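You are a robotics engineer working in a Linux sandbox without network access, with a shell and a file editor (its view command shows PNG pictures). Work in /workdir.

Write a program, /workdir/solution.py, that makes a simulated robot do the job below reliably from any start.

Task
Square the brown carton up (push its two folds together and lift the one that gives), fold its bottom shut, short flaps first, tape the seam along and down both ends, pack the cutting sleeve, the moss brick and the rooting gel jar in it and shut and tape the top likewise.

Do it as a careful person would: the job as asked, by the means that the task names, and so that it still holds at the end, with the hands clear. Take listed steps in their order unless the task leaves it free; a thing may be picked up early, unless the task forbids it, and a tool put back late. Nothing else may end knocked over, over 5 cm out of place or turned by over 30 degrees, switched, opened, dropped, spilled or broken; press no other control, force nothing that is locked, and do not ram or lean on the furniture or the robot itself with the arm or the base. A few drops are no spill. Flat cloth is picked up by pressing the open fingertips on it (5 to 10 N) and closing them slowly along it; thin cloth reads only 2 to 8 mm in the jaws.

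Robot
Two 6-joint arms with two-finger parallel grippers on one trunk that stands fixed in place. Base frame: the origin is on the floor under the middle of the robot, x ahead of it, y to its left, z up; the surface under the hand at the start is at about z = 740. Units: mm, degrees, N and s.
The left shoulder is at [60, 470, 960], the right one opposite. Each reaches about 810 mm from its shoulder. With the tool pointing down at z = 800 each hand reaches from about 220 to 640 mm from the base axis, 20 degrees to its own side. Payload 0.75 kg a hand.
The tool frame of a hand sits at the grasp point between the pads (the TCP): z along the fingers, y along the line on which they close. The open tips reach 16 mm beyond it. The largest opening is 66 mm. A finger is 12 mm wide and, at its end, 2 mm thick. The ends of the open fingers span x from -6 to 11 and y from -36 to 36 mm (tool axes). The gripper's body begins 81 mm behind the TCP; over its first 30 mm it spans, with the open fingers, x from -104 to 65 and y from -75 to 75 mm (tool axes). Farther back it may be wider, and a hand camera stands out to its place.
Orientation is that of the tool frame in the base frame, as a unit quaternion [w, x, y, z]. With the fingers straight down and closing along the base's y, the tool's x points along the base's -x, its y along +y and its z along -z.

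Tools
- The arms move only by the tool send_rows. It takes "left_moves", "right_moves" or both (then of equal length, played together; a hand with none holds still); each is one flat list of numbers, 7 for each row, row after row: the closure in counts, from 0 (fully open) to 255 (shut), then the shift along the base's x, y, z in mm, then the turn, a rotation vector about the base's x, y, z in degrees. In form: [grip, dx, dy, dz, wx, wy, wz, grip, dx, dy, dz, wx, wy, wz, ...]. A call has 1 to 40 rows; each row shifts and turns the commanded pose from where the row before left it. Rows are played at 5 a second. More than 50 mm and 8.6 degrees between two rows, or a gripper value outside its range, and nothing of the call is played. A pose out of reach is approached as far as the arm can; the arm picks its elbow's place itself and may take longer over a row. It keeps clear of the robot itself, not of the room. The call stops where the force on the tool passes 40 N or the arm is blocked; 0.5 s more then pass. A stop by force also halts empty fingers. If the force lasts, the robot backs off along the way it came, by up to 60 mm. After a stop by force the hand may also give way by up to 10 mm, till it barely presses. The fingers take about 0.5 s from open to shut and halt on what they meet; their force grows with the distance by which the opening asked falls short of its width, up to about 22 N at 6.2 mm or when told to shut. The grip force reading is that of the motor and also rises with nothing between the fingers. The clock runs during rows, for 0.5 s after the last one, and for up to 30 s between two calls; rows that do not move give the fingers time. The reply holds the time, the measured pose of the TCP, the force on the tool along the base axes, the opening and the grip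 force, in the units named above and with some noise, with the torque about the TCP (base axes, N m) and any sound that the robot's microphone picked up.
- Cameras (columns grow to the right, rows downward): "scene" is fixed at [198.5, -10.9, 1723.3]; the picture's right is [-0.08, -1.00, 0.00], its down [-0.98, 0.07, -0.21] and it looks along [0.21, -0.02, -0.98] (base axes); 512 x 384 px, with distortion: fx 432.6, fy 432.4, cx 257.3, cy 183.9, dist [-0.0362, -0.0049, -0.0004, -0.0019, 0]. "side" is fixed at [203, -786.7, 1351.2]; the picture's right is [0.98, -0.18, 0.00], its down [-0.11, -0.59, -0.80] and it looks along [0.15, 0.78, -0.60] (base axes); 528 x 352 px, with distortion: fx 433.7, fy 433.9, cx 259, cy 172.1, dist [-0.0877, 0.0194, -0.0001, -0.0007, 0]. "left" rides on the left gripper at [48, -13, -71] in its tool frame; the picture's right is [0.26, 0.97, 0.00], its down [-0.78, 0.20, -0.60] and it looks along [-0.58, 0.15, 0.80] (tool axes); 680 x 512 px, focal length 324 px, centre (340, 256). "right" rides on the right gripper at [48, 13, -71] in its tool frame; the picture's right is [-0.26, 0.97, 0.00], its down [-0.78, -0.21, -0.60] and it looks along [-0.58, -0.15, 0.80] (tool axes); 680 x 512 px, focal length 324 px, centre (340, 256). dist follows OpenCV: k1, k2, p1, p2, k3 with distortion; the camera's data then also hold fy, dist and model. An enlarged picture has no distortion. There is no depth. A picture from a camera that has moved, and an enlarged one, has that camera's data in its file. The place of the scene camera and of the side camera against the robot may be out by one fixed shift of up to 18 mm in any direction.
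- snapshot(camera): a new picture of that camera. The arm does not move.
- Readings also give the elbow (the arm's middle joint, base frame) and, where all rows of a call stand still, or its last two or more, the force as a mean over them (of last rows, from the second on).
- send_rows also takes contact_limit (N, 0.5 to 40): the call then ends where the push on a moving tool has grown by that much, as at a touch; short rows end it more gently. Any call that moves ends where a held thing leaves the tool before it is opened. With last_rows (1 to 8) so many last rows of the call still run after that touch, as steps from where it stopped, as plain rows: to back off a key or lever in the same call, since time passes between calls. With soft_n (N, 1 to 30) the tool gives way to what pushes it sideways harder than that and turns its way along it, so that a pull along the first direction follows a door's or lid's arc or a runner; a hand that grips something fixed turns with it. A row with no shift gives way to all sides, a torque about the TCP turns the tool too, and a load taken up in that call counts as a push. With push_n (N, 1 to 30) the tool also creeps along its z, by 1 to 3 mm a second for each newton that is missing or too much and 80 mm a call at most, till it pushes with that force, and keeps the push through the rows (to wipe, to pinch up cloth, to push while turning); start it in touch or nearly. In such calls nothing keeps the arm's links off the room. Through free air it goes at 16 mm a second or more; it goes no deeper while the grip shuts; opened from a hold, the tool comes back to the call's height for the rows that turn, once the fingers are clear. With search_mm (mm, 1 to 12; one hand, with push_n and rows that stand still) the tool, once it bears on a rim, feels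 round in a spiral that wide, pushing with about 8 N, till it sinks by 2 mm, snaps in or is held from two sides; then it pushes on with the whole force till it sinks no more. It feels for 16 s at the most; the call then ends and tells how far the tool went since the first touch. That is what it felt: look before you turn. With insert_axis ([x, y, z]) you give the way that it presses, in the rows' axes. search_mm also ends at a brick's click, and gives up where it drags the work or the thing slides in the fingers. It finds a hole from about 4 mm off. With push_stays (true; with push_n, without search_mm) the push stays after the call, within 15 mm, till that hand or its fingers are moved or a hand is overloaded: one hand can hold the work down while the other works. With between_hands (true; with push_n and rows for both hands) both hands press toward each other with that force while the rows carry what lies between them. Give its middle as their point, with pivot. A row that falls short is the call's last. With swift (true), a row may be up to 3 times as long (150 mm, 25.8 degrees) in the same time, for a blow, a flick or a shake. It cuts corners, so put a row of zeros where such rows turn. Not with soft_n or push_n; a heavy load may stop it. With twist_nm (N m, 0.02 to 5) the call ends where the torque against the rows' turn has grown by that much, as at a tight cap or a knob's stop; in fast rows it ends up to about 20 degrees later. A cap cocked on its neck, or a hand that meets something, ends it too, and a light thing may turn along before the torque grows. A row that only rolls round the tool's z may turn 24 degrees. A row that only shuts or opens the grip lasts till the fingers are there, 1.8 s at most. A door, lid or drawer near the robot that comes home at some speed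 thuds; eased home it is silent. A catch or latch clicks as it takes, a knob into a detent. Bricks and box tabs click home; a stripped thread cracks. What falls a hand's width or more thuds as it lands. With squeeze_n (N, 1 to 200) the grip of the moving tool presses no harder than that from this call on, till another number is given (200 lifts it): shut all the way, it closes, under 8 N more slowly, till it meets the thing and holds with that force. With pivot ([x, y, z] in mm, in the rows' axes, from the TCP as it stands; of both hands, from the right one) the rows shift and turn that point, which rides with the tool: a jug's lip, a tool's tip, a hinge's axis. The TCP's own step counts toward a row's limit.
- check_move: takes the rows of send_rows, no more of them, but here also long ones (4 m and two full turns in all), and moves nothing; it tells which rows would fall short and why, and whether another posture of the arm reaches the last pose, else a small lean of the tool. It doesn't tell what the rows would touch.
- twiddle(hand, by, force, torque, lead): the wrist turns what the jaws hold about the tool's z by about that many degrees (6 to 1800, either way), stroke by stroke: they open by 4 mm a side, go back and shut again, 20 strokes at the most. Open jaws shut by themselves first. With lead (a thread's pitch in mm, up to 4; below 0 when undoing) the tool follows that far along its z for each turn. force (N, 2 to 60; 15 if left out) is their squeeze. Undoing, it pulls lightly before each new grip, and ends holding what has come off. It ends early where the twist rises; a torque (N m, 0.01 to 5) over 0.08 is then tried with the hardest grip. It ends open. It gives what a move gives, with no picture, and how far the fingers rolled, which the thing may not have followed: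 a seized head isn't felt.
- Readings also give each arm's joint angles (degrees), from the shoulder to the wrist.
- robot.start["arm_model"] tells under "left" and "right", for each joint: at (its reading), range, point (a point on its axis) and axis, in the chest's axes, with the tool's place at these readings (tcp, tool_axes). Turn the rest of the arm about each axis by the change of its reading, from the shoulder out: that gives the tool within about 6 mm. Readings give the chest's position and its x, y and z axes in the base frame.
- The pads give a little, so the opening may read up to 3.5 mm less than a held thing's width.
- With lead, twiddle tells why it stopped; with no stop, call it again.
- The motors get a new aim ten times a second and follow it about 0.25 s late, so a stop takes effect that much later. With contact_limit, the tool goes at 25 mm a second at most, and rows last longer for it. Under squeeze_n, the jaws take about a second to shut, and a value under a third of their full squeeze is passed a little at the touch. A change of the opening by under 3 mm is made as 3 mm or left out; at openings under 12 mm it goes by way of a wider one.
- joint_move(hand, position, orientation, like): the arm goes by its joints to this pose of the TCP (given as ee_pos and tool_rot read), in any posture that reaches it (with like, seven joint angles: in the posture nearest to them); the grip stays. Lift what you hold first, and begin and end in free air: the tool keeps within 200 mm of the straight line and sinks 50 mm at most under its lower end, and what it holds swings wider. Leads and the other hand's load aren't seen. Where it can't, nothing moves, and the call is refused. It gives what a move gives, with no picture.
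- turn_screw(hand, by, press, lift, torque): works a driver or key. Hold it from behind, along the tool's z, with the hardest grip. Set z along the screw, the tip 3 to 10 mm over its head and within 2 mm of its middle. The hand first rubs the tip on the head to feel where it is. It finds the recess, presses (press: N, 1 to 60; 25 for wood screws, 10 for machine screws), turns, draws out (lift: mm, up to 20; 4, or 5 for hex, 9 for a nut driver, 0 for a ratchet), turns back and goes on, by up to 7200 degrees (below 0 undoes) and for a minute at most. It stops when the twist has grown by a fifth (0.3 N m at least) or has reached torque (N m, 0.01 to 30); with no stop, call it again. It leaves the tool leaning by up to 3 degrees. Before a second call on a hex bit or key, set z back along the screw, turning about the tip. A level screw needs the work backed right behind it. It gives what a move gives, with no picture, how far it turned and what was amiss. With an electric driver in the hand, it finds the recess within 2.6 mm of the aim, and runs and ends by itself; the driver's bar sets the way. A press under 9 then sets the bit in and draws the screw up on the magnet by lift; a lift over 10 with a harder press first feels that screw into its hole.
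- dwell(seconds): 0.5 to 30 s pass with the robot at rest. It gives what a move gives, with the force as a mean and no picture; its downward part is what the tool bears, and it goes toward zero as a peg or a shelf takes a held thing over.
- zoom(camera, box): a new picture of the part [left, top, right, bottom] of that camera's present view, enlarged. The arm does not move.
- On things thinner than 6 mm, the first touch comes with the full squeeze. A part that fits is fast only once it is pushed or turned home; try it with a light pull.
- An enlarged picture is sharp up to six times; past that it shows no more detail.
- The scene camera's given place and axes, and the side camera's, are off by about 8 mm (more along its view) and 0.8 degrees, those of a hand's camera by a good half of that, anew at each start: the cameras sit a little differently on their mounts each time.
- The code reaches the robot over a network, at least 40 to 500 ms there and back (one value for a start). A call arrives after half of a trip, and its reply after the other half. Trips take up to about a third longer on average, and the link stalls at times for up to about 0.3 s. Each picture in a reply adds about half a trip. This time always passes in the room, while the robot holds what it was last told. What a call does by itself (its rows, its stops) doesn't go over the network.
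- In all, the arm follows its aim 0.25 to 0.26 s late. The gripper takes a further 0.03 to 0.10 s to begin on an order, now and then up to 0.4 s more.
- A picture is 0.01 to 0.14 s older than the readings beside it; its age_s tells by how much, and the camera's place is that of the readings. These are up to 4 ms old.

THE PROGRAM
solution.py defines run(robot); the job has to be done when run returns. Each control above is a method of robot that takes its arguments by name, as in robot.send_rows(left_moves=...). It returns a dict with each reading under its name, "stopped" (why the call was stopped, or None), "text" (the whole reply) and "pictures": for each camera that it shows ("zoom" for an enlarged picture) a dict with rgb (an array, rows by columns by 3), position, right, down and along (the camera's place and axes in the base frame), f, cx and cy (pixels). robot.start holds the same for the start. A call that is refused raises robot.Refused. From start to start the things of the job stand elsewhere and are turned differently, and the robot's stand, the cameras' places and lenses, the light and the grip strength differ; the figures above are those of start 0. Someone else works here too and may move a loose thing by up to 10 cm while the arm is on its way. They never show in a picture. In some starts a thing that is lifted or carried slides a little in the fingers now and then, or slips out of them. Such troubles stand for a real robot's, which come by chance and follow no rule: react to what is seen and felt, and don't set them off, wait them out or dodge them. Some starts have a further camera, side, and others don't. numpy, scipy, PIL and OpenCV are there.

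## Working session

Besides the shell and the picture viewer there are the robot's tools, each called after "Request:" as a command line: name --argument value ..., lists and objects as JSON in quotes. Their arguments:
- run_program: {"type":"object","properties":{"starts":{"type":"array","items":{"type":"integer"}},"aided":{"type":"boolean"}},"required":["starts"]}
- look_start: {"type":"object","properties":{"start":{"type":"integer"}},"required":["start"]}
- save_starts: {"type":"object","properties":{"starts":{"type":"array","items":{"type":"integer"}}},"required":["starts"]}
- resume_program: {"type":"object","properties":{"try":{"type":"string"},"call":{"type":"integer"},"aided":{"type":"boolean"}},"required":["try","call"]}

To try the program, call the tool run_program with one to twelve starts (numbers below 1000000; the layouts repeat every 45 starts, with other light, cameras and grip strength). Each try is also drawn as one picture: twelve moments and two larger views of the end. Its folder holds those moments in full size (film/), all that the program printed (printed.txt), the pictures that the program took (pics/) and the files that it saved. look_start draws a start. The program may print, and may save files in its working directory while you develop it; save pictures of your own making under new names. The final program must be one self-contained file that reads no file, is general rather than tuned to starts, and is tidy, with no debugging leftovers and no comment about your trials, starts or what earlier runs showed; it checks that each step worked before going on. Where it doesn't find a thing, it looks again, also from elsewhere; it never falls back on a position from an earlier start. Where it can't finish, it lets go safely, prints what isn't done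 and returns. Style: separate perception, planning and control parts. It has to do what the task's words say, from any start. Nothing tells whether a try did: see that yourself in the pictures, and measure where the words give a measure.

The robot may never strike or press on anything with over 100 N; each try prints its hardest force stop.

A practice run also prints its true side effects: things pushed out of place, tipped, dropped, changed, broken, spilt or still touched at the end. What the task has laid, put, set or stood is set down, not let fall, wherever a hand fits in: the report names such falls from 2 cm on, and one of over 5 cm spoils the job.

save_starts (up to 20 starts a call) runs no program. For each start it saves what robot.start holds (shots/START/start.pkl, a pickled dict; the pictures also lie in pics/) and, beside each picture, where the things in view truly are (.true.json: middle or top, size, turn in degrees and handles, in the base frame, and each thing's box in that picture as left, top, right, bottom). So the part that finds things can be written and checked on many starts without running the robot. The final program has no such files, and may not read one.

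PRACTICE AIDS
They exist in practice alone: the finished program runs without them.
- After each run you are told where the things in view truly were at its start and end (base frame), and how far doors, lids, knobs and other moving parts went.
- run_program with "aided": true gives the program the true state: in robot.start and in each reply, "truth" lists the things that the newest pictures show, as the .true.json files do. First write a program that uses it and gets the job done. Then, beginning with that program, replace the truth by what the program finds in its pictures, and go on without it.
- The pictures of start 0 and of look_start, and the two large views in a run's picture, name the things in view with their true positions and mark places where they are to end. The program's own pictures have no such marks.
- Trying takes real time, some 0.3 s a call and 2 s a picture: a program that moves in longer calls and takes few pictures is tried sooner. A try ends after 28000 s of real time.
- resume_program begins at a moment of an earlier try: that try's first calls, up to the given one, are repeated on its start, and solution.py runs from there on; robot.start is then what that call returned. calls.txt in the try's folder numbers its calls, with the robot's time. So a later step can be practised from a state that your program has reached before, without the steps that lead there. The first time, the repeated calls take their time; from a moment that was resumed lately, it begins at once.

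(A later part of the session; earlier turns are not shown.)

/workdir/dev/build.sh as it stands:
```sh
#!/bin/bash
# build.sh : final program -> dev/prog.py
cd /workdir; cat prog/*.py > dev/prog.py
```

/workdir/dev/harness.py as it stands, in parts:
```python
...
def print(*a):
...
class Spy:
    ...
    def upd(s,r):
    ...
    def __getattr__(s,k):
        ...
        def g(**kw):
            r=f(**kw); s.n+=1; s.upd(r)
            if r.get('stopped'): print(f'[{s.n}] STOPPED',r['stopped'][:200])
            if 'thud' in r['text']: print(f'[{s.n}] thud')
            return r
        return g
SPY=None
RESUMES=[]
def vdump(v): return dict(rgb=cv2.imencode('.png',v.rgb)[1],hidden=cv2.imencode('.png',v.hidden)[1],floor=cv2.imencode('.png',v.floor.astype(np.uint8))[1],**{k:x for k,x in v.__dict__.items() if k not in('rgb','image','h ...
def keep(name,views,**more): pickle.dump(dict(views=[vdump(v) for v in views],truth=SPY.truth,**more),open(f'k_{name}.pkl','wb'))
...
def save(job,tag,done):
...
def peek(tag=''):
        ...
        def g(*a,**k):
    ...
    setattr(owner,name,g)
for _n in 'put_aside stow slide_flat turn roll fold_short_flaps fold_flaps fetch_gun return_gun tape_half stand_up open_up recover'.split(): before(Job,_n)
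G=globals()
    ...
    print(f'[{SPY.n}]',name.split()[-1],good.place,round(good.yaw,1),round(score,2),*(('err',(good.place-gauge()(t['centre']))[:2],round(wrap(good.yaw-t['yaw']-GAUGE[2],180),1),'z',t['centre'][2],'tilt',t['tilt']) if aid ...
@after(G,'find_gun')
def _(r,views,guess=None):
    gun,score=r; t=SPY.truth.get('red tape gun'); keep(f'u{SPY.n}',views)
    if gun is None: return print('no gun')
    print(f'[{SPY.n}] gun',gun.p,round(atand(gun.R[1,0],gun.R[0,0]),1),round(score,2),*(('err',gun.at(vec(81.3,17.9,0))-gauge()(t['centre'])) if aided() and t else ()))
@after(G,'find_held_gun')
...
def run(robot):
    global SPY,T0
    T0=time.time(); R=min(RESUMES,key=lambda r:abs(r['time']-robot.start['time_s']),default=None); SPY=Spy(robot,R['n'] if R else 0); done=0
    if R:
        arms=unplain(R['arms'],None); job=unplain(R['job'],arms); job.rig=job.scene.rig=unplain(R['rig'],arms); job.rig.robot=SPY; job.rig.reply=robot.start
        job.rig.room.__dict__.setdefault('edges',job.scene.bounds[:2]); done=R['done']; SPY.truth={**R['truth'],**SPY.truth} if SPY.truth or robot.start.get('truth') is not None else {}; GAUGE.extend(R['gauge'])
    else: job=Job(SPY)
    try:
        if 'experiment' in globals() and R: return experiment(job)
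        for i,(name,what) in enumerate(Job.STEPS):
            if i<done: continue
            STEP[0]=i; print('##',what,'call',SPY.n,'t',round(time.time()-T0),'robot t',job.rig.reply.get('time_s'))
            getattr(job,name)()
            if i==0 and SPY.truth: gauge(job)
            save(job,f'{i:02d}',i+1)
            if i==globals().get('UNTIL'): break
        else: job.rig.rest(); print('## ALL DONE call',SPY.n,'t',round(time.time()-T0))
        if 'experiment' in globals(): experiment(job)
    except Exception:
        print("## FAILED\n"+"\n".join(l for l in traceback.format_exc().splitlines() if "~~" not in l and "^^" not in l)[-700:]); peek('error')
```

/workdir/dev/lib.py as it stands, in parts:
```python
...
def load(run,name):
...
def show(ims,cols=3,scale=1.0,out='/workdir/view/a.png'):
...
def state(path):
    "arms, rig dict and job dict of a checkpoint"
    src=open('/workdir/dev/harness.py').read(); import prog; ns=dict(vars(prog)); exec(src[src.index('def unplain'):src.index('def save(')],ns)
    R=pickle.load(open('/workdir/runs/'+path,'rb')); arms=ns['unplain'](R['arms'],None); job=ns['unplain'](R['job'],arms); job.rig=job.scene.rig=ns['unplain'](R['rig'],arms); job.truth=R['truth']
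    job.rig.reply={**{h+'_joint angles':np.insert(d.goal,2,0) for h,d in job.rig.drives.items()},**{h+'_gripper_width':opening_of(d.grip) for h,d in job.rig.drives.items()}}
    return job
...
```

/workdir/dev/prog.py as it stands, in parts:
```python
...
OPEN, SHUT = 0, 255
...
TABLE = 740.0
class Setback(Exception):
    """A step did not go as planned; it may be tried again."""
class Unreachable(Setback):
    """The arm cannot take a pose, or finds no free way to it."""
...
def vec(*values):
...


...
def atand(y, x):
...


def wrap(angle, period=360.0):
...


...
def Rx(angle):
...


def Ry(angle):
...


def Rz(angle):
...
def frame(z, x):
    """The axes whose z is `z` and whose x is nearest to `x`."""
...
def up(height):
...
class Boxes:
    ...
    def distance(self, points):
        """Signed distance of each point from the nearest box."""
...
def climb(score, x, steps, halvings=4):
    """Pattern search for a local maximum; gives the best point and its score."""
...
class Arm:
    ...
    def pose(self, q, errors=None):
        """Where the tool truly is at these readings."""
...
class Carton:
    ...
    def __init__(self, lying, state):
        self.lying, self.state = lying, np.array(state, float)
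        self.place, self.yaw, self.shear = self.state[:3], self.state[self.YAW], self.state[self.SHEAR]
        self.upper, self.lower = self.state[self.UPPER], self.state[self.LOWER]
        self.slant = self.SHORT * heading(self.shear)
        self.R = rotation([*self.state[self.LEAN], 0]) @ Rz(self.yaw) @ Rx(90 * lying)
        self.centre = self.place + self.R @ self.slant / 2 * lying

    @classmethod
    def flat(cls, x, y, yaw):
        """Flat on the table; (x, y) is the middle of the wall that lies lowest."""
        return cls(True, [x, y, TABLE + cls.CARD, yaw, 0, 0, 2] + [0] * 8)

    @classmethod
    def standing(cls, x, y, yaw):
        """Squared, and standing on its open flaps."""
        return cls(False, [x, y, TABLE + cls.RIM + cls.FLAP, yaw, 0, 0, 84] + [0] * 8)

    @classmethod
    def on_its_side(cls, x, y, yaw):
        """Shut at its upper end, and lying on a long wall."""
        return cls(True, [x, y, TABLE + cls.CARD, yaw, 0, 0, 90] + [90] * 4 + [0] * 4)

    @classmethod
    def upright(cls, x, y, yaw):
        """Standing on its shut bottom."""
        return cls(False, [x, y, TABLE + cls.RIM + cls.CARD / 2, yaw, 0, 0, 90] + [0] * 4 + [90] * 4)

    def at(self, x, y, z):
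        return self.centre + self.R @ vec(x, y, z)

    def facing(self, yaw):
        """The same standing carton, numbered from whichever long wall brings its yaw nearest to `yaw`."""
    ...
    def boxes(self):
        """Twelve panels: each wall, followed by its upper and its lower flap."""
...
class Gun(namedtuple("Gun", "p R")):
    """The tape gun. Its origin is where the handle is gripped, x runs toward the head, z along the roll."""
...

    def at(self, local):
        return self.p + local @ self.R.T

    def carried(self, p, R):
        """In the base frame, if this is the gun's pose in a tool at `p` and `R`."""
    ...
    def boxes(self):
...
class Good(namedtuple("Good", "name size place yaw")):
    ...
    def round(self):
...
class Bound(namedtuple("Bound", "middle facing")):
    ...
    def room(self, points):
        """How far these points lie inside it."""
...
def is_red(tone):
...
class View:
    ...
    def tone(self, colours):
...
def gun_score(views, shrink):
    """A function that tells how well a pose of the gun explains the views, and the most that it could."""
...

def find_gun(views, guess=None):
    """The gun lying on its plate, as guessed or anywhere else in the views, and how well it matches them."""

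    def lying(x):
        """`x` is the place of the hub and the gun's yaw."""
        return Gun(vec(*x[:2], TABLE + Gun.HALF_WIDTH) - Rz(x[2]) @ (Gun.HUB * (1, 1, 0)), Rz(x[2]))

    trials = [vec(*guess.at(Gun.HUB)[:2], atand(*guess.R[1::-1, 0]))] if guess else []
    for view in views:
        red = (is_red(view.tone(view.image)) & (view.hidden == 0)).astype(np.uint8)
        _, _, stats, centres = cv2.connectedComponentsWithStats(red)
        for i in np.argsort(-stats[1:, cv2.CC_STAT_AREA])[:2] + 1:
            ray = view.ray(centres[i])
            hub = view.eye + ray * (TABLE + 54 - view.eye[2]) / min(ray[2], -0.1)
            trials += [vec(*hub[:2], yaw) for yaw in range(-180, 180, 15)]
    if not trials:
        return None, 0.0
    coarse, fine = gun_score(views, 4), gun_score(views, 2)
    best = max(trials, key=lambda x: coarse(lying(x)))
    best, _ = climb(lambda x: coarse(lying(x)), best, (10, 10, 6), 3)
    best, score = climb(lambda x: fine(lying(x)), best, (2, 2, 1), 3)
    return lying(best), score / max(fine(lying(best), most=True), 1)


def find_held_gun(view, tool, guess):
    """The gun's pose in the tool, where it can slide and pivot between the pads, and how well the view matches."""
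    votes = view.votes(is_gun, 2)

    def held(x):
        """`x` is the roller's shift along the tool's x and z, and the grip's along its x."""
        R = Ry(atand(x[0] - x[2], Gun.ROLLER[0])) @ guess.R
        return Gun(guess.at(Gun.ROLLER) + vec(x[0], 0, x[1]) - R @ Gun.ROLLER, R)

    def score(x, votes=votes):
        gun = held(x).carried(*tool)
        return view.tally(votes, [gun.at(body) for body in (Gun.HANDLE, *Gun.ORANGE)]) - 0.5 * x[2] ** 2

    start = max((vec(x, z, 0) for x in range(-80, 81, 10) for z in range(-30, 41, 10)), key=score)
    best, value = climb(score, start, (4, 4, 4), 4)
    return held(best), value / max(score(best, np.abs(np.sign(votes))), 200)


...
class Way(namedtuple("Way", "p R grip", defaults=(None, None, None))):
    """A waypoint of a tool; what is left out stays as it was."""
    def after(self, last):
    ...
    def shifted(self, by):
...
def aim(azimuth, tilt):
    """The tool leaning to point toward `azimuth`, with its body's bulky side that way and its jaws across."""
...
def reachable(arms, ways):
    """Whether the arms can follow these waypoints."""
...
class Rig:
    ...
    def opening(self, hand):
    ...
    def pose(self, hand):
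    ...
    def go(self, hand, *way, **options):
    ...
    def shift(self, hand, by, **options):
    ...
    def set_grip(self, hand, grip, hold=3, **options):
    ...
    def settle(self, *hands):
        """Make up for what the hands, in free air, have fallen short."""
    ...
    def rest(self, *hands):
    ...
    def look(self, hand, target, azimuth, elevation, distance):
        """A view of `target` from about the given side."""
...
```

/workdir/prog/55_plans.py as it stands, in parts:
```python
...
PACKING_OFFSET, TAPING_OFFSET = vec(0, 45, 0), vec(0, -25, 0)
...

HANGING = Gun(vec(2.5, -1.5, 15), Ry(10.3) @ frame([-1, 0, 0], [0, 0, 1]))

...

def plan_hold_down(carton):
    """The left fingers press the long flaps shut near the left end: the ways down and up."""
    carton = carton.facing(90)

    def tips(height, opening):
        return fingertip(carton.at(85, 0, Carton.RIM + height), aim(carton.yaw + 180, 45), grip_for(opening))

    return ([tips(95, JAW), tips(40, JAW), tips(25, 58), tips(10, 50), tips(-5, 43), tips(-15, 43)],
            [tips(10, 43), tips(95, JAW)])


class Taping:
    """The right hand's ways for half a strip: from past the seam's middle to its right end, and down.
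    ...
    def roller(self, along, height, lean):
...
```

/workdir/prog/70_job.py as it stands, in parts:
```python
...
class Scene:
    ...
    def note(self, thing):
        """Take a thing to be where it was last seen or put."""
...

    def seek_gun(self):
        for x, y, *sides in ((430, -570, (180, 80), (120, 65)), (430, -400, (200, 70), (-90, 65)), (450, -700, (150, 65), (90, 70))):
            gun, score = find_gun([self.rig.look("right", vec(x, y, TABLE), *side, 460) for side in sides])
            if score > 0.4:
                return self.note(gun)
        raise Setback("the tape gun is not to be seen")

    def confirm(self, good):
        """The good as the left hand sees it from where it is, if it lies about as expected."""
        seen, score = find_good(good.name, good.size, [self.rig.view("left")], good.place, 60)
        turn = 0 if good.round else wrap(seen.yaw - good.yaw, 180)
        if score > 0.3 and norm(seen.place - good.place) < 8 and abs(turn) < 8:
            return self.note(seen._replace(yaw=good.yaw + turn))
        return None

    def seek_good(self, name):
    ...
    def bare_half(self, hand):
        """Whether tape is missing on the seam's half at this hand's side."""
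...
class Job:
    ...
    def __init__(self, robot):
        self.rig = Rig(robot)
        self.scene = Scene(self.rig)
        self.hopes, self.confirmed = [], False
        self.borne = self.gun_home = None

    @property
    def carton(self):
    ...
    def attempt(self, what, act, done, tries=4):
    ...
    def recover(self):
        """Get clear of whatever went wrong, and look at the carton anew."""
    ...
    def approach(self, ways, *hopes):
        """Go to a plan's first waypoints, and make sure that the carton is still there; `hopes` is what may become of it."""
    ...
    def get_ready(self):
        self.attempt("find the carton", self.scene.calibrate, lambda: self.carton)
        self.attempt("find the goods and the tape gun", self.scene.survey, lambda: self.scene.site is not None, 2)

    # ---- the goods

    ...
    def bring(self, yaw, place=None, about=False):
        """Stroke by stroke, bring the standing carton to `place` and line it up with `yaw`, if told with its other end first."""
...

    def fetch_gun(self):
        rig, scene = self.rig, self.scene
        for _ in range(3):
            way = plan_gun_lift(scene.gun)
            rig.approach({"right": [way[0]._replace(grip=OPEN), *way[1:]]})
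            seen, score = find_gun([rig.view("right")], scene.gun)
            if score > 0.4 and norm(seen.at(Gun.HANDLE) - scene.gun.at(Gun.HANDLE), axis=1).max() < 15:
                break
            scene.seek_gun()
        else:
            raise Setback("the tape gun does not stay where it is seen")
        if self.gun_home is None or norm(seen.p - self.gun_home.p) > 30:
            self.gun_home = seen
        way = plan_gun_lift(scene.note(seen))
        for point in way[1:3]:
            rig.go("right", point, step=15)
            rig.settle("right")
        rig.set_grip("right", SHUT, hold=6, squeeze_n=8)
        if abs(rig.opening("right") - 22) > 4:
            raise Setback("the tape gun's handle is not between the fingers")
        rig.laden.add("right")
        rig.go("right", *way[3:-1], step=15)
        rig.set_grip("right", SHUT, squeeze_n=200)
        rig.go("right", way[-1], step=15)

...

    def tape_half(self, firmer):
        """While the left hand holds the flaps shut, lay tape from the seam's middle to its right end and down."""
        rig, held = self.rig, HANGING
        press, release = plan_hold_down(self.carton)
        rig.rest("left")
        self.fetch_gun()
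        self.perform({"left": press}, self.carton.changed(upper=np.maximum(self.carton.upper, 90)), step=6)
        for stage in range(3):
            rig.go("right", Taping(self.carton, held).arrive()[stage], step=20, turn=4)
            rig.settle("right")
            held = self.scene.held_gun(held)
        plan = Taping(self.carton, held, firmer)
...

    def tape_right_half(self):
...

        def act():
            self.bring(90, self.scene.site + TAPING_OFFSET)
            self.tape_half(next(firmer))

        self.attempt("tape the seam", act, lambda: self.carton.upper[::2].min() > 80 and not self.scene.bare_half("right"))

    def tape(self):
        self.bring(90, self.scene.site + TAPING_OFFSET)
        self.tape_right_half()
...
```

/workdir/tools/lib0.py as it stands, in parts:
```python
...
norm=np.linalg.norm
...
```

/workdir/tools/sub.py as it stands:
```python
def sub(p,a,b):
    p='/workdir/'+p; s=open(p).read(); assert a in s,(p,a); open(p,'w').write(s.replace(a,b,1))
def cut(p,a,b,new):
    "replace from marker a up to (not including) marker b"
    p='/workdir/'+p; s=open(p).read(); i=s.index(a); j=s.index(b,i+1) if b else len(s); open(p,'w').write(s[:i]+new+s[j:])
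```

View /workdir/view/a.png

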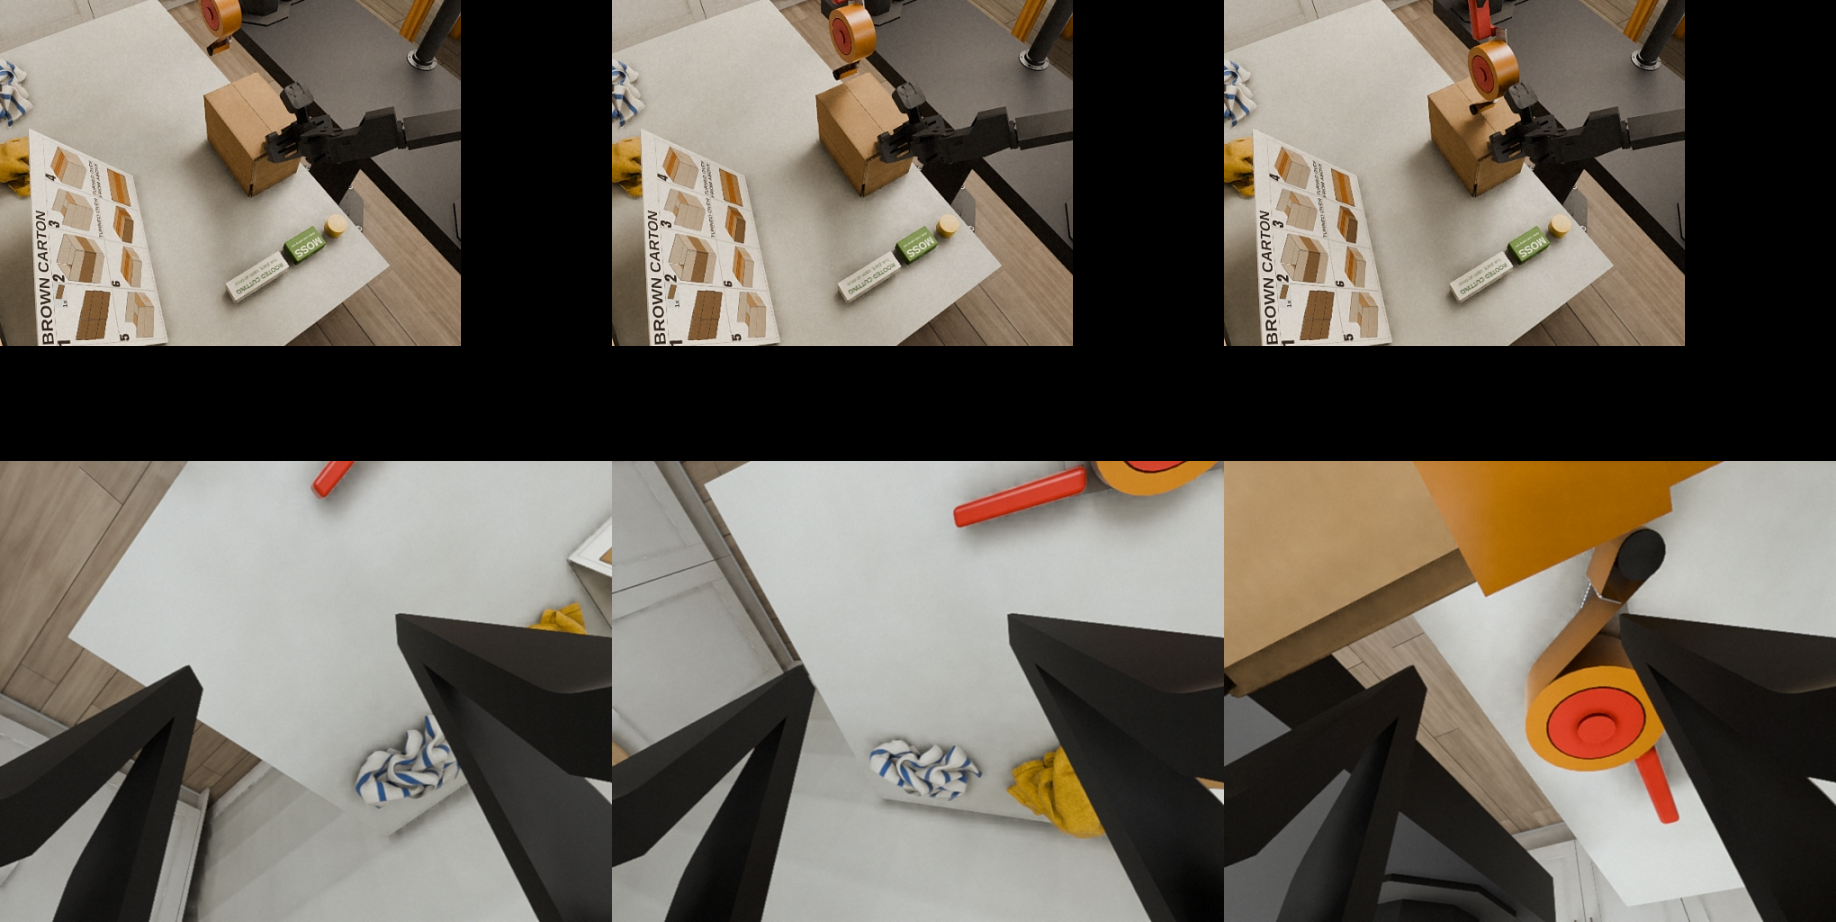

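```bash
cd /workdir && PYTHONPATH=tools python - <<'E'
from sub import *
sub('prog/30_things.py','''    def at(self, local):
        return self.p + local @ self.R.T
''','''    @classmethod
    def lying(cls, x, y, yaw, flipped=False):
        """On its plate, or flipped onto its roll; (x, y) is the place of the hub."""
        R = Rz(yaw) @ Rx(180 * flipped)
        return cls(vec(x, y, TABLE + cls.HALF_WIDTH) - R @ (cls.HUB * (1, 1, 0)), R)

    @property
    def yaw(self):
        return atand(self.R[1, 0], self.R[0, 0])

    @property
    def flipped(self):
        return bool(self.R[2, 2] < 0)

    def at(self, local):
        return self.p + local @ self.R.T
''')
cut('prog/44_goods.py','def find_gun(','def find_held_gun','''def fit_gun(views, guesses):
    """The lying gun's pose near the best of some guesses, and how well it matches the views."""
    coarse, fine = gun_score(views, 4), gun_score(views, 2)

    def improved(gun, score, steps):
        best, _ = climb(lambda x: score(Gun.lying(*x, gun.flipped)), [*gun.at(Gun.HUB)[:2], gun.yaw], steps, 3)
        return Gun.lying(*best, gun.flipped)

    best = max((improved(gun, coarse, (10, 10, 6)) for gun in sorted(guesses, key=coarse)[-8:]), key=coarse)
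    best = improved(best, fine, (2, 2, 1))
    return best, fine(best) / max(fine(best, most=True), 1)


def find_gun(views):
    """The gun lying anywhere in the views, and how well it matches them; a red patch may be its hub or its handle."""
    guesses = []
    for view in views:
        red = (is_red(view.tone(view.image)) & (view.hidden == 0) & ~view.floor).astype(np.uint8)
        _, _, stats, centres = cv2.connectedComponentsWithStats(red)
        for i in np.argsort(-stats[1:, cv2.CC_STAT_AREA])[:2] + 1:
            ray = view.ray(centres[i])
            spot = view.eye + ray * (TABLE + 50 - view.eye[2]) / min(ray[2], -0.1)
            for yaw, flipped in itertools.product(range(-180, 180, 20), (False, True)):
                gun = Gun.lying(*spot[:2], yaw, flipped)
                guesses += [gun, gun._replace(p=vec(*spot[:2], gun.p[2]))]
    return fit_gun(views, guesses) if guesses else (None, 0.0)


''')
cut('prog/55_plans.py','HANGING = Gun(','def plan_hold_down','''GUN_TILT = 38.5
HANGING = Gun(vec(2.5, -1.5, 15), Ry(10.3) @ frame([-1, 0, 0], [0, 0, 1]))


def plan_gun_lift(gun, tilt=GUN_TILT):
    """From over the handle down to it, and up again in an arc on which the gun pivots until it hangs.

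    The tool ends tilted by `tilt`; a flipped gun is gripped the other way round, so that it comes to hang as usual.
    """

    def holding(rise, lift=0.0):
        pivot = gun.p + Rz(gun.yaw) @ (vec(225, 0, -29) + Ry(rise) @ vec(-225, 0, 26)) + up(lift)
        R = aim(gun.yaw, tilt * rise / 70) @ Rz(180 * gun.flipped)
        return Way(pivot - R[:, 2] * 14, R)

    return [holding(0, 110), holding(0, 35), *(holding(rise) for rise in range(0, 71, 10)), holding(70, 45)]


def plan_gun_rescue(arm, gun, home):
    """The ways to lift a dropped gun, to carry it to the right and home, and to lay it down there."""
    for tilt, turn in itertools.product((18, 0) if gun.flipped else (GUN_TILT, 18, 0), (0, 360, -360)):
        lift, lay = plan_gun_lift(gun, tilt), plan_gun_lift(home, 56 - tilt if gun.flipped else tilt)
        yaw = home.yaw + wrap(gun.yaw + 180 * gun.flipped - home.yaw) + turn
        first = np.r_[lift[-1].p + up(25), yaw, -tilt if gun.flipped else tilt]
        first[1] = min(first[1], -380)
        last = np.r_[lay[-1].p + up(25), home.yaw, 56 - tilt if gun.flipped else tilt]
        carry = [Way(stage[:3], aim(*stage[3:])) for stage in np.linspace(first, last, 9)]
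        if reachable({arm.hand: arm}, {arm.hand: lift + carry + lay[::-1]}):
            return lift, carry, lay
    raise Unreachable("the tape gun lies out of reach")


''')
cut('prog/70_job.py','    def seek_gun(self):','    def confirm(','''    def seek_gun(self):
        """Search the table's right part for the gun, and look again at what is found."""
        views = []
        for x, y, *sides in ((430, -570, (180, 80), (120, 65)), (430, -300, (200, 70), (-90, 65)),
                             (450, -700, (150, 65), (90, 70)), (520, -60, (-110, 65), (-140, 70))):
            views += [self.rig.look("right", vec(x, y, TABLE), *side, 460) for side in sides]
            gun, score = find_gun(views)
            if score > 0.3:
                views += [self.rig.look("right", gun.at(vec(80, 15, 0)), azimuth, 72, 400) for azimuth in (180, -100)]
                gun, score = find_gun(views)
                if score > 0.5:
                    return self.note(gun)
        raise Setback("the tape gun is not to be seen")

''')
cut('prog/70_job.py','    def fetch_gun(self):','    def tape_half(','''    def lift_gun(self, plan):
        """Take the gun up by its handle, after a last look at it; `plan(gun)` gives the way."""
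        rig, scene = self.rig, self.scene
        for _ in range(3):
            way = plan(scene.gun)
            rig.approach({"right": [way[0]._replace(grip=OPEN), *way[1:]]})
            seen, score = fit_gun([rig.view("right")], [scene.gun])
            if score > 0.4 and norm(seen.at(Gun.HANDLE) - scene.gun.at(Gun.HANDLE), axis=1).max() < 15:
                break
            scene.seek_gun()
        else:
            raise Setback("the tape gun does not stay where it is seen")
        if not self.gun_astray and norm(seen.p - self.gun_home.p) > 30:
            self.gun_home = seen
        way = plan(scene.note(seen))
        for point in way[1:3]:
            rig.go("right", point, step=15)
            rig.settle("right")
        rig.set_grip("right", SHUT, hold=6, squeeze_n=8)
        if abs(rig.opening("right") - 22) > 4:
            raise Setback("the tape gun's handle is not between the fingers")
        rig.laden.add("right")
        self.gun_astray = True
        rig.go("right", *way[3:-1], step=15)
        rig.set_grip("right", SHUT, squeeze_n=200)
        rig.go("right", way[-1], step=15)

    def lay_gun(self, way):
        rig = self.rig
        rig.go("right", way[-1].shifted(up(30)), step=20, turn=4)
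        rig.go("right", *way[:1:-1], step=12)
        rig.laden.remove("right")
        rig.set_grip("right", OPEN)
        self.scene.note(self.gun_home)
        self.gun_astray = False
        rig.go("right", way[1], way[0])

    def return_gun(self):
        rig = self.rig
        if self.carton.boxes().distance(HANGING.carried(*rig.pose("right")).at(Gun.ROLLER)) < 150:
            clear = Taping(self.carton, HANGING).roller(-250, 60, 22)
            rig.shift("right", vec(0, -25, 25), step=10)
            rig.go("right", clear, turn=4)
        self.lay_gun(plan_gun_lift(self.gun_home))

    def rescue_gun(self):
        """Put a gun that has left the fingers back where it lay."""

        def plan(gun):
            return plan_gun_rescue(self.rig.arms["right"], gun, self.gun_home)

        def act():
            self.rig.rest("left")
            self.scene.seek_gun()
            self.lift_gun(lambda gun: plan(gun)[0])
            _, carry, lay = plan(self.scene.gun)
            self.rig.go("right", *carry, step=20, turn=5)
            self.lay_gun(lay)

        self.attempt("put the tape gun back", act, lambda: not self.gun_astray)

''')
sub('prog/70_job.py','''        self.fetch_gun()
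''','''        self.lift_gun(plan_gun_lift)
''')
sub('prog/70_job.py','''        def act():
            self.bring(90, self.scene.site + TAPING_OFFSET)
            self.tape_half(next(firmer))

        self.attempt("tape the seam", act, lambda: self.carton.upper[::2].min() > 80 and not self.scene.bare_half("right"))
''','''        def act():
            self.rescue_gun()
            self.bring(90, self.scene.site + TAPING_OFFSET)
            self.tape_half(next(firmer))

        self.attempt("tape the seam", act, lambda: self.carton.upper[::2].min() > 80 and not self.scene.bare_half("right"), 6)
        self.rescue_gun()
''')
sub('prog/70_job.py','''        self.borne = self.gun_home = None
''','''        self.borne = self.gun_home = None
        self.gun_astray = False
''')
sub('prog/70_job.py','''lambda: self.scene.site is not None, 2)
''','''lambda: self.scene.site is not None, 2)
        self.gun_home = self.scene.gun
''')
sub('dev/harness.py','fetch_gun return_gun','lift_gun return_gun')
sub('dev/harness.py','''@after(G,'find_gun')
def _(r,views,guess=None):''','''@after(G,'fit_gun')
def _(r,views,guess=None):''')
sub('dev/harness.py','''round(atand(gun.R[1,0],gun.R[0,0]),1),round(score,2)''','''round(gun.yaw,1),'FLIP'*gun.flipped,round(score,2)''')
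sub('dev/harness.py','''job.rig.room.__dict__.setdefault('edges',job.scene.bounds[:2]);''','''job.__dict__.setdefault('gun_astray',False); job.gun_home=job.gun_home or job.scene.gun;''')
E
dev/build.sh; python -m pyflakes dev/prog.py; cd dev; cat > t_x.py <<'E'
from lib import *
for run,names in (('099_start8',['u90','u357','u365','u372','u395','u403','u451']),('099_start13',['u479','u483']),('099_start39',['u770','u774'])):
    for n in names:
        try: V,d=load(run,n)
        except Exception as e: print(run,n,'none'); continue
        t0=time.time(); g,s=find_gun(V); print(run,n,len(V),g.p,round(g.yaw),g.flipped,round(s,2),round(time.time()-t0,1))
job=state('099_start8/st_03.pkl'); arm=job.rig.arms['right']; home=job.scene.gun; print(home.p,home.yaw)
for flipped in (False,True):
  for x,y in ((340,-300),(450,-300),(550,-250),(380,-500),(550,-550),(300,-650)):
    o=''
    for yaw in range(-180,180,20):
        try: l,c,_=plan_gun_rescue(arm,Gun.lying(x,y,yaw,flipped),home); o+='%3d'%round(atand(norm(l[-1].R[:2,2]),-l[-1].R[2,2]))
        except Unreachable: o+='  -'
    print(int(flipped),x,y,o)
E
python t_x.py
```

```text
099_start8 u90 none
099_start8 u357 2 [ 365.7 -417.3  769. ] 92 False 0.95 0.2
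099_start8 u365 2 [ 365.1 -417.5  769. ] 91 False 0.9 0.2
099_start8 u372 2 [ 365.2 -417.9  769. ] 91 False 0.91 0.2
099_start8 u395 2 [ 365.8 -417.9  769. ] 91 False 0.92 0.2
099_start8 u403 2 [ 365.5 -416.6  769. ] 93 False 0.95 0.2
099_start8 u451 2 [ 365.7 -417.6  769. ] 90 False 0.89 0.2
099_start13 u479 1 [ 324.2 -692.7  769. ] 24 False 0.9 0.1
099_start13 u483 2 [ 322.9 -694.3  769. ] 24 False 0.87 0.2
099_start39 u770 1 [ 436.  -611.4  769. ] 15 False 0.87 0.1
099_start39 u774 2 [ 433.  -611.6  769. ] 15 False 0.86 0.2
[ 361.2 -651.9  769. ] 0.0
0 340 -300  38  -  - 38 38 38 38 38 38 38 38 38 38 38 38 38 38 38
0 450 -300  18  - 18 38 38 38 38 38 38 38 38 38 38 38 38 38 38 18
0 550 -250   -  -  -  -  - 38 38 38 38 38 38 38 38 38 38  -  -  -
0 380 -500   - 38 38 38 38 38 38 38 38 38 38 38 38 38 38 38 38 38
0 550 -550   -  - 18 38 38 38 38 38 38 38 38 38 38 38 18  -  -  -
0 300 -650  38 38 38 38 38 38 38 38 38 38 38 38 38 38 38 38  - 18
1 340 -300  18 18 18 18 18 18 18 18 18 18  -  - 18 18 18 18 18 18
1 450 -300  18 18 18 18 18 18 18 18 18 18  - 18 18 18 18 18 18 18
1 550 -250   -  -  -  -  -  -  -  -  - 18  - 18 18 18 18 18 18  -
1 380 -500  18 18 18 18 18 18 18 18 18  - 18 18 18 18 18 18 18 18
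1 550 -550   -  -  - 18  -  -  -  -  -  - 18 18 18 18 18 18  -  -
1 300 -650  18 18 18 18 18 18 18 18 18 18 18 18 18 18 18 18 18 18
python3.13: No module named pyflakes
```

```bash
cd /workdir && PYTHONPATH=tools python - <<'E'
from sub import *
sub('dev/harness.py','''            r=f(**kw); s.n+=1; s.upd(r)
''','''            if k=='send_rows' and DROP and DROP[0] in DROP[2].laden and DROP[0]+'_moves' in kw:
                key=DROP[0]+'_moves'; n=len(kw[key])//7
                if n>=DROP[1]:
                    m=DROP[1]; kw[key]=kw[key][:7*m]+[0]*7*2+[255,0,0,0,0,0,0]; kw[key]=kw[key][-280:]; r=dict(f(**kw)); s.n+=1
                    r['stopped']=f'stopped in row {m} ({DROP[0]} hand): the held thing left the tool; INJECTED'; print(f'[{s.n}] DROPPED at',DROP[2].pose(DROP[0])[0].round(),'->',np.round(r[DROP[0]+'_ee_pos'])); DROP.clear(); return r
                DROP[1]-=n
            r=f(**kw); s.n+=1; s.upd(r)
''')
sub('dev/harness.py','SPY=None\n','SPY=None\nDROP=[]\n')
E
cat > exp/drop_gun.py <<'E'
def experiment(job):
    rig=job.rig; rng=np.random.default_rng(int(rig.reply['time_s']*10))
    job.bring(90, job.scene.site + TAPING_OFFSET)
    for rows in rng.permutation(np.arange(25,400,55)+rng.integers(0,55,7)):
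        DROP[:]=['right',int(rows),rig]; print('## drop after',rows)
        job.bring(90, job.scene.site + TAPING_OFFSET)
        try: job.tape_half(0)
        except Setback as e:
            print('setback',str(e)[:80]); job.recover(); peek('landed'); save(job,f'd{SPY.n}',4)
        DROP.clear(); job.rescue_gun(); peek('rescued')
    print('## END')
E
./go.sh -s runs/099_start21/st_03.pkl -s runs/099_start41/st_03.pkl -s runs/099_start7/st_03.pkl -s runs/099_start4/st_03.pkl exp/drop_gun.py
```

```text
runs/099_start21/st_03.pkl: resume at call 279
runs/099_start41/st_03.pkl: resume at call 290
runs/099_start7/st_03.pkl: resume at call 294
runs/099_start4/st_03.pkl: resume at call 283
```

Request:
resume_program --try "099_start21" --call 279 --aided true

```text
start 21: the program ran to its end; ended at 989 s after 202 calls; force stops 0; side effects: none; picture: runs/100_start21/film.png
truly, at the start (base frame, mm): brown carton middle [373.0, -171.0, 742.0], turned -61.0 degrees; cutting sleeve middle [512.0, 83.0, 759.0], turned -121.0 degrees; brown carton inside top [335.0, -193.0, 818.0], turned -61.0 degrees; moss brick middle [402.0, 82.0, 756.0], turned -91.0 degrees; rooting gel jar middle [319.0, 129.0, 760.0], turned -123.0 degrees; brown carton front bottom flap middle [296.0, -214.0, 742.0], turned to 0.0 degrees (shut 90.0, open 0.0); brown carton back bottom flap middle [369.0, -345.0, 751.0], turned to 0.0 degrees (shut 90.0, open 0.0); brown carton left bottom flap middle [282.0, -182.0, 748.0], turned to 0.0 degrees (shut 90.0, open 0.0); brown carton back wall middle [447.0, -302.0, 751.0], turned to 178.0 degrees (shut 90.0, open 0.0); brown carton left wall middle [356.0, -140.0, 748.0], turned to 2.0 degrees (shut 90.0, open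 0.0); brown carton right bottom flap middle [390.0, -374.0, 744.0], turned to -0.0 degrees (shut 90.0, open 0.0); brown carton right wall middle [464.0, -332.0, 744.0], turned to 2.0 degrees (shut 90.0, open 0.0); brown carton front top flap middle [451.0, -127.0, 742.0], turned to 0.0 degrees (shut 90.0, open 0.0); brown carton left top flap middle [430.0, -99.0, 748.0], turned to 0.0 degrees (shut 90.0, open 0.0); brown carton back top flap middle [524.0, -258.0, 751.0], turned to 0.0 degrees (shut 90.0, open 0.0); brown carton right top flap middle [538.0, -291.0, 744.0], turned to -0.0 degrees (shut 90.0, open 0.0)
truly, at the end (base frame, mm): brown carton middle [449.0, -20.0, 866.0], turned 92.0 degrees; cutting sleeve middle [555.0, 264.0, 759.0], turned -91.0 degrees; brown carton inside top [372.0, -23.0, 911.0], turned 92.0 degrees; moss brick middle [471.0, 253.0, 756.0], turned 0.0 degrees; rooting gel jar middle [380.0, 251.0, 760.0], turned -32.0 degrees; brown carton left bottom flap middle [376.0, -95.0, 910.0], turned to 94.4 degrees (shut 90.0, open 0.0); brown carton right bottom flap middle [368.0, 52.0, 908.0], turned to 97.9 degrees (shut 90.0, open 0.0); brown carton back bottom flap middle [334.0, -22.0, 917.0], turned to 90.7 degrees (shut 90.0, open 0.0); brown carton front bottom flap middle [411.0, -21.0, 917.0], turned to 90.5 degrees (shut 90.0, open 0.0); brown carton left wall middle [377.0, -133.0, 866.0], turned to 88.8 degrees (shut 90.0, open 0.0); brown carton right wall middle [367.0, 90.0, 866.0], turned to 88.8 degrees (shut 90.0, open 0.0); brown carton back wall middle [295.0, -24.0, 866.0], turned to 91.2 degrees (shut 90.0, open 0.0); red tape gun middle [363.0, -259.0, 827.0], turned -108.0 degrees; brown carton left top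 flap middle [377.0, -133.0, 782.0], turned to -0.0 degrees (shut 90.0, open 0.0); brown carton right top flap middle [368.0, 90.0, 782.0], turned to 0.0 degrees (shut 90.0, open 0.0); brown carton back top flap middle [295.0, -24.0, 778.0], turned to -0.1 degrees (shut 90.0, open 0.0)
truly, parts that move: brown carton front bottom flap turns from 90 (shut) to 0 (open) degrees: 0 at the start, -1.5 to 90.5 on the way, 90.5 at the end; brown carton back bottom flap turns from 90 (shut) to 0 (open) degrees: 0 at the start, -1.5 to 90.7 on the way, 90.7 at the end; brown carton left bottom flap turns from 90 (shut) to 0 (open) degrees: 0 at the start, 0 to 159.7 on the way, 94.4 at the end; brown carton back wall turns from 90 (shut) to 0 (open) degrees: 178 at the start, 45 to 178 on the way, 91.2 at the end; brown carton left wall turns from 90 (shut) to 0 (open) degrees: 2 at the start, 2 to 135 on the way, 88.8 at the end; brown carton right bottom flap turns from 90 (shut) to 0 (open) degrees: -0 at the start, -0 to 161.9 on the way, 97.9 at the end; brown carton right wall turns from 90 (shut) to 0 (open) degrees: 2 at the start, 2 to 135 on the way, 88.8 at the end; brown carton front top flap turns from 90 (shut) to 0 (open) degrees: 0 at the start, -1.1 to 0.5 on the way, 0.1 at the end
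```

Request:
resume_program --try "099_start41" --call 290 --aided true

```text
start 41: the program ran to its end; ended at 1163 s after 236 calls; force stops 0; side effects: none; picture: runs/101_start41/film.png
truly, at the start (base frame, mm): brown carton middle [456.0, -228.0, 742.0], turned -93.0 degrees; cutting sleeve middle [601.0, 27.0, 759.0], turned -80.0 degrees; brown carton inside top [411.0, -226.0, 818.0], turned -93.0 degrees; moss brick middle [494.0, 57.0, 756.0], turned -91.0 degrees; rooting gel jar middle [418.0, 47.0, 760.0], turned -66.0 degrees; brown carton back bottom flap middle [360.0, -373.0, 751.0], turned to 0.0 degrees (shut 90.0, open 0.0); brown carton front bottom flap middle [367.0, -223.0, 742.0], turned to 0.0 degrees (shut 90.0, open 0.0); brown carton left bottom flap middle [373.0, -189.0, 748.0], turned to 0.0 degrees (shut 90.0, open 0.0); brown carton back wall middle [448.0, -378.0, 751.0], turned to 178.0 degrees (shut 90.0, open 0.0); brown carton left wall middle [458.0, -193.0, 748.0], turned to 2.0 degrees (shut 90.0, open 0.0); brown carton right bottom flap middle [362.0, -408.0, 744.0], turned to -0.0 degrees (shut 90.0, open 0.0); brown carton right wall middle [447.0, -413.0, 744.0], turned to 2.0 degrees (shut 90.0, open 0.0); brown carton back top flap middle [537.0, -382.0, 751.0], turned to 0.0 degrees (shut 90.0, open 0.0); brown carton front top flap middle [545.0, -232.0, 742.0], turned to 0.0 degrees (shut 90.0, open 0.0); brown carton left top flap middle [543.0, -197.0, 748.0], turned to 0.0 degrees (shut 90.0, open 0.0); brown carton right top flap middle [531.0, -417.0, 744.0], turned to -0.0 degrees (shut 90.0, open 0.0)
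truly, at the end (base frame, mm): brown carton middle [308.0, -2.0, 866.0], turned -92.0 degrees; cutting sleeve middle [573.0, 249.0, 759.0], turned -1.0 degrees; brown carton inside top [384.0, -4.0, 911.0], turned -92.0 degrees; moss brick middle [441.0, 248.0, 756.0], turned 1.0 degrees; rooting gel jar middle [354.0, 246.0, 760.0], turned -9.0 degrees; brown carton right bottom flap middle [381.0, -77.0, 909.0], turned to 95.8 degrees (shut 90.0, open 0.0); brown carton left bottom flap middle [388.0, 71.0, 911.0], turned to 93.0 degrees (shut 90.0, open 0.0); brown carton front bottom flap middle [346.0, -3.0, 917.0], turned to 90.6 degrees (shut 90.0, open 0.0); brown carton right wall middle [381.0, -115.0, 866.0], turned to 91.2 degrees (shut 90.0, open 0.0); brown carton back bottom flap middle [423.0, -2.0, 917.0], turned to 90.1 degrees (shut 90.0, open 0.0); brown carton left wall middle [388.0, 109.0, 866.0], turned to 91.2 degrees (shut 90.0, open 0.0); brown carton back wall middle [461.0, -4.0, 866.0], turned to 88.8 degrees (shut 90.0, open 0.0); brown carton right top flap middle [381.0, -114.0, 782.0], turned to 1.5 degrees (shut 90.0, open 0.0); red tape gun middle [367.0, -273.0, 786.0], turned 86.0 degrees; brown carton left top flap middle [388.0, 109.0, 782.0], turned to 0.0 degrees (shut 90.0, open 0.0); brown carton front top flap middle [307.0, -2.0, 778.0], turned to -0.7 degrees (shut 90.0, open 0.0)
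truly, parts that move: brown carton back bottom flap turns from 90 (shut) to 0 (open) degrees: 0 at the start, -1.4 to 90.5 on the way, 90.1 at the end; brown carton front bottom flap turns from 90 (shut) to 0 (open) degrees: 0 at the start, -1.4 to 90.6 on the way, 90.6 at the end; brown carton left bottom flap turns from 90 (shut) to 0 (open) degrees: 0 at the start, 0 to 164.2 on the way, 93 at the end; brown carton back wall turns from 90 (shut) to 0 (open) degrees: 178 at the start, 45 to 178 on the way, 88.8 at the end; brown carton left wall turns from 90 (shut) to 0 (open) degrees: 2 at the start, 2 to 135 on the way, 91.2 at the end; brown carton right bottom flap turns from 90 (shut) to 0 (open) degrees: -0 at the start, -0 to 161.1 on the way, 95.8 at the end; brown carton right wall turns from 90 (shut) to 0 (open) degrees: 2 at the start, 2 to 135 on the way, 91.2 at the end; brown carton back top flap turns from 90 (shut) to 0 (open) degrees: 0 at the start, -1.4 to 2.1 on the way, 1.1 at the end
```

```bash
cd /workdir; for d in $(ls runs | tail -2); do echo "== $d"; grep -v "> turn\|EST.*[0-9]$\|held \[\|> lift\|> return\|> recover\|> tape_half\|left the tool\|^ " runs/$d/log.txt | sed 's/| TRUE.*\(carton\[[^]]*\] y[-0-9]* t[0-9]*\).*\(gun\[[^]]*\] y[-0-9]* t[0-9]*\).*/\1 \2/; s/  */ /g' | cut -c1-150; done
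```

```text
== 100_start21
## drop after 118
[309] gun [ 304.8 -608.8 769. ] 26.0 0.94 err [-1.2 1.3 0. ]
[335] DROPPED at [ 372. -211. 1163.] -> [ 377. -274. 1147.]
[345] landed carton[449, -20, 866] y92 t90 gun[363, -259, 827] y-108 t90
[350] gun [ 269.8 -363.4 769. ] 68.8 FLIP 0.97 err [-45.5 -32.7 -58. ]
[354] gun [ 374.4 -209. 769. ] 94.0 FLIP 0.26 err [ 25.1 134.8 -58. ]
[358] gun [ 370.5 -221.7 769. ] 94.2 FLIP 0.28 err [ 20.9 122. -58. ]
[362] gun [ 370.5 -221.7 769. ] 94.2 FLIP 0.28 err [ 20.9 122. -58. ]
[369] gun [ 364.4 -226.6 769. ] 93.0 FLIP 0.28 err [ 16.6 116.9 -58. ]
Trying to put the tape gun back: the tape gun is not to be seen.
[383] gun [ 359.7 -275.3 769. ] 74.0 0.0 err [ 3.5 69.2 -58. ]
[387] gun [ 387.4 -209. 769. ] 80.0 0.35 err [ 22.5 135.5 -58. ]
[391] gun [ 382.8 -207.4 769. ] 84.0 FLIP 0.3 err [ 47.7 132.9 -58. ]
[395] gun [ 382.8 -207.4 769. ] 84.0 FLIP 0.3 err [ 47.7 132.9 -58. ]
[399] gun [ 380.1 -210.4 769. ] 86.0 FLIP 0.3 err [ 42.2 130.8 -58. ]
[403] gun [ 373.1 -217.1 769. ] 87.5 FLIP 0.22 err [ 33.2 124.7 -58. ]
Trying to put the tape gun back: the tape gun is not to be seen.
[417] gun [ 351.3 -268.2 769. ] -134.0 0.0 err [-53.7 -77.7 -58. ]
[421] gun [ 385.9 -210.5 769. ] 80.0 0.34 err [ 21. 134.1 -58. ]
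[425] gun [ 381.7 -204.9 769. ] 86.0 FLIP 0.26 err [ 43.8 136.3 -58. ]
[429] gun [ 381.7 -204.9 769. ] 86.0 FLIP 0.26 err [ 43.8 136.3 -58. ]
[433] gun [ 217.3 -313.6 769. ] 28.0 FLIP 0.4 err [-63.9 -29.9 -58. ]
[437] gun [ 370.2 -223. 769. ] 88.5 FLIP 0.17 err [ 28.9 119.2 -58. ]
Trying to put the tape gun back: the tape gun is not to be seen.
[451] gun [ 352.2 -268. 769. ] -134.0 0.0 err [-52.8 -77.6 -58. ]
[455] gun [ 386.8 -210.1 769. ] 80.0 0.34 err [ 21.9 134.5 -58. ]
[459] gun [ 381.8 -208.5 769. ] 86.0 FLIP 0.27 err [ 43.9 132.7 -58. ]
[463] gun [ 381.8 -208.5 769. ] 86.0 FLIP 0.27 err [ 43.9 132.7 -58. ]
[467] gun [ 214.1 -334.6 769. ] 31.3 FLIP 0.33 err [-68.5 -46.4 -58. ]
[471] gun [ 371.1 -221.8 769. ] 88.8 FLIP 0.17 err [ 29.3 120.4 -58. ]
Trying to put the tape gun back: the tape gun is not to be seen.
## FAILED
Traceback (most recent call last):
<run_path>.GiveUp: could not put the tape gun back
[481] error carton[449, -20, 866] y92 t90 gun[363, -259, 827] y-108 t90
== 101_start41
## drop after 402
[322] gun [ 439.6 -645.2 769. ] 22.5 0.95 err [2.2 1.5 0. ]
[370] rescued | TRUE babof=90 carton[306, -43, 866] y-91 t90 sleeve[573, 249, 759] y-1 t0 fbof=91 lbof=93 brick[441, 248, 756] y1 t0 rbof=96 jar[354, 
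## drop after 207
[374] gun [ 440.3 -649.8 769. ] 23.5 0.95 err [2. 1. 0.]
[407] DROPPED at [ 371. -410. 953.] -> [ 386. -410. 931.]
[417] landed carton[308, -3, 866] y-92 t90 gun[383, -274, 786] y86 t90
[422] gun [ 370.2 -344.3 769. ] 80.0 0.96 err [ -7.6 11.4 -17. ]
[426] gun [ 366.5 -336.4 769. ] 91.5 FLIP 0.65 err [ 8. 17.9 -17. ]
[429] gun [ 368. -327.4 769. ] 91.5 FLIP 0.83 err [ 9.5 26.9 -17. ]
Trying to put the tape gun back: the tape gun's handle is not between the fingers.
[450] gun [ 369.3 -345.9 769. ] 80.0 0.95 err [ -7.4 9.8 -17. ]
[454] gun [ 365. -332.9 769. ] 91.0 FLIP 0.65 err [ 8.3 21.3 -17. ]
[457] gun [ 366. -326.3 769. ] 92.0 FLIP 0.79 err [ 7.9 28.1 -17. ]
Trying to put the tape gun back: the tape gun's handle is not between the fingers.
[478] gun [ 365.1 -348.4 769. ] 80.0 0.91 err [ -6.6 7.4 -17. ]
[482] gun [ 361.8 -335. 769. ] 91.0 FLIP 0.64 err [ 10.1 19.2 -17. ]
[485] gun [ 361.8 -327.5 769. ] 91.0 FLIP 0.82 err [ 10.1 26.7 -17. ]
Trying to put the tape gun back: the tape gun's handle is not between the fingers.
[502] gun [ 362.7 -347.1 769. ] 81.2 0.88 err [ -5.9 8.6 -17. ]
[506] gun [ 357.9 -335.7 769. ] 90.5 FLIP 0.62 err [ 11.9 18.3 -17. ]
[511] gun [ 357.4 -328.2 769. ] 90.5 FLIP 0.8 err [ 11.4 25.8 -17. ]
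Trying to put the tape gun back: the tape gun's handle is not between the fingers.
## FAILED
Traceback (most recent call last):
<run_path>.GiveUp: could not put the tape gun back
[526] error carton[308, -2, 866] y-92 t90 gun[367, -273, 786] y86 t90
```

```bash
cd /workdir/dev; python - <<'E'
from lib import *
V,d=load('100_start21','u362'); ims=[v.rgb for v in V[2:5]]; print(d['truth']['red tape gun'])
V,d=load('101_start41','u426'); ims+=[v.rgb for v in V[1:4]]; print(d['truth']['red tape gun'])
show(ims,3,0.75)
E
```

```text
{'name': 'red tape gun', 'centre': [363.0, -259.0, 827.0], 'size': [307.0, 125.0, 58.0], 'yaw': -108.0, 'tilt': 90, 'foot_top_z': [671.0, 983.0], 'handles': [[378.0, -212.0, 908.0]]}
{'name': 'red tape gun', 'centre': [383.0, -274.0, 786.0], 'size': [307.0, 125.0, 58.0], 'yaw': 86.0, 'tilt': 90, 'foot_top_z': [706.0, 865.0], 'handles': [[377.0, -365.0, 758.0]]}
```

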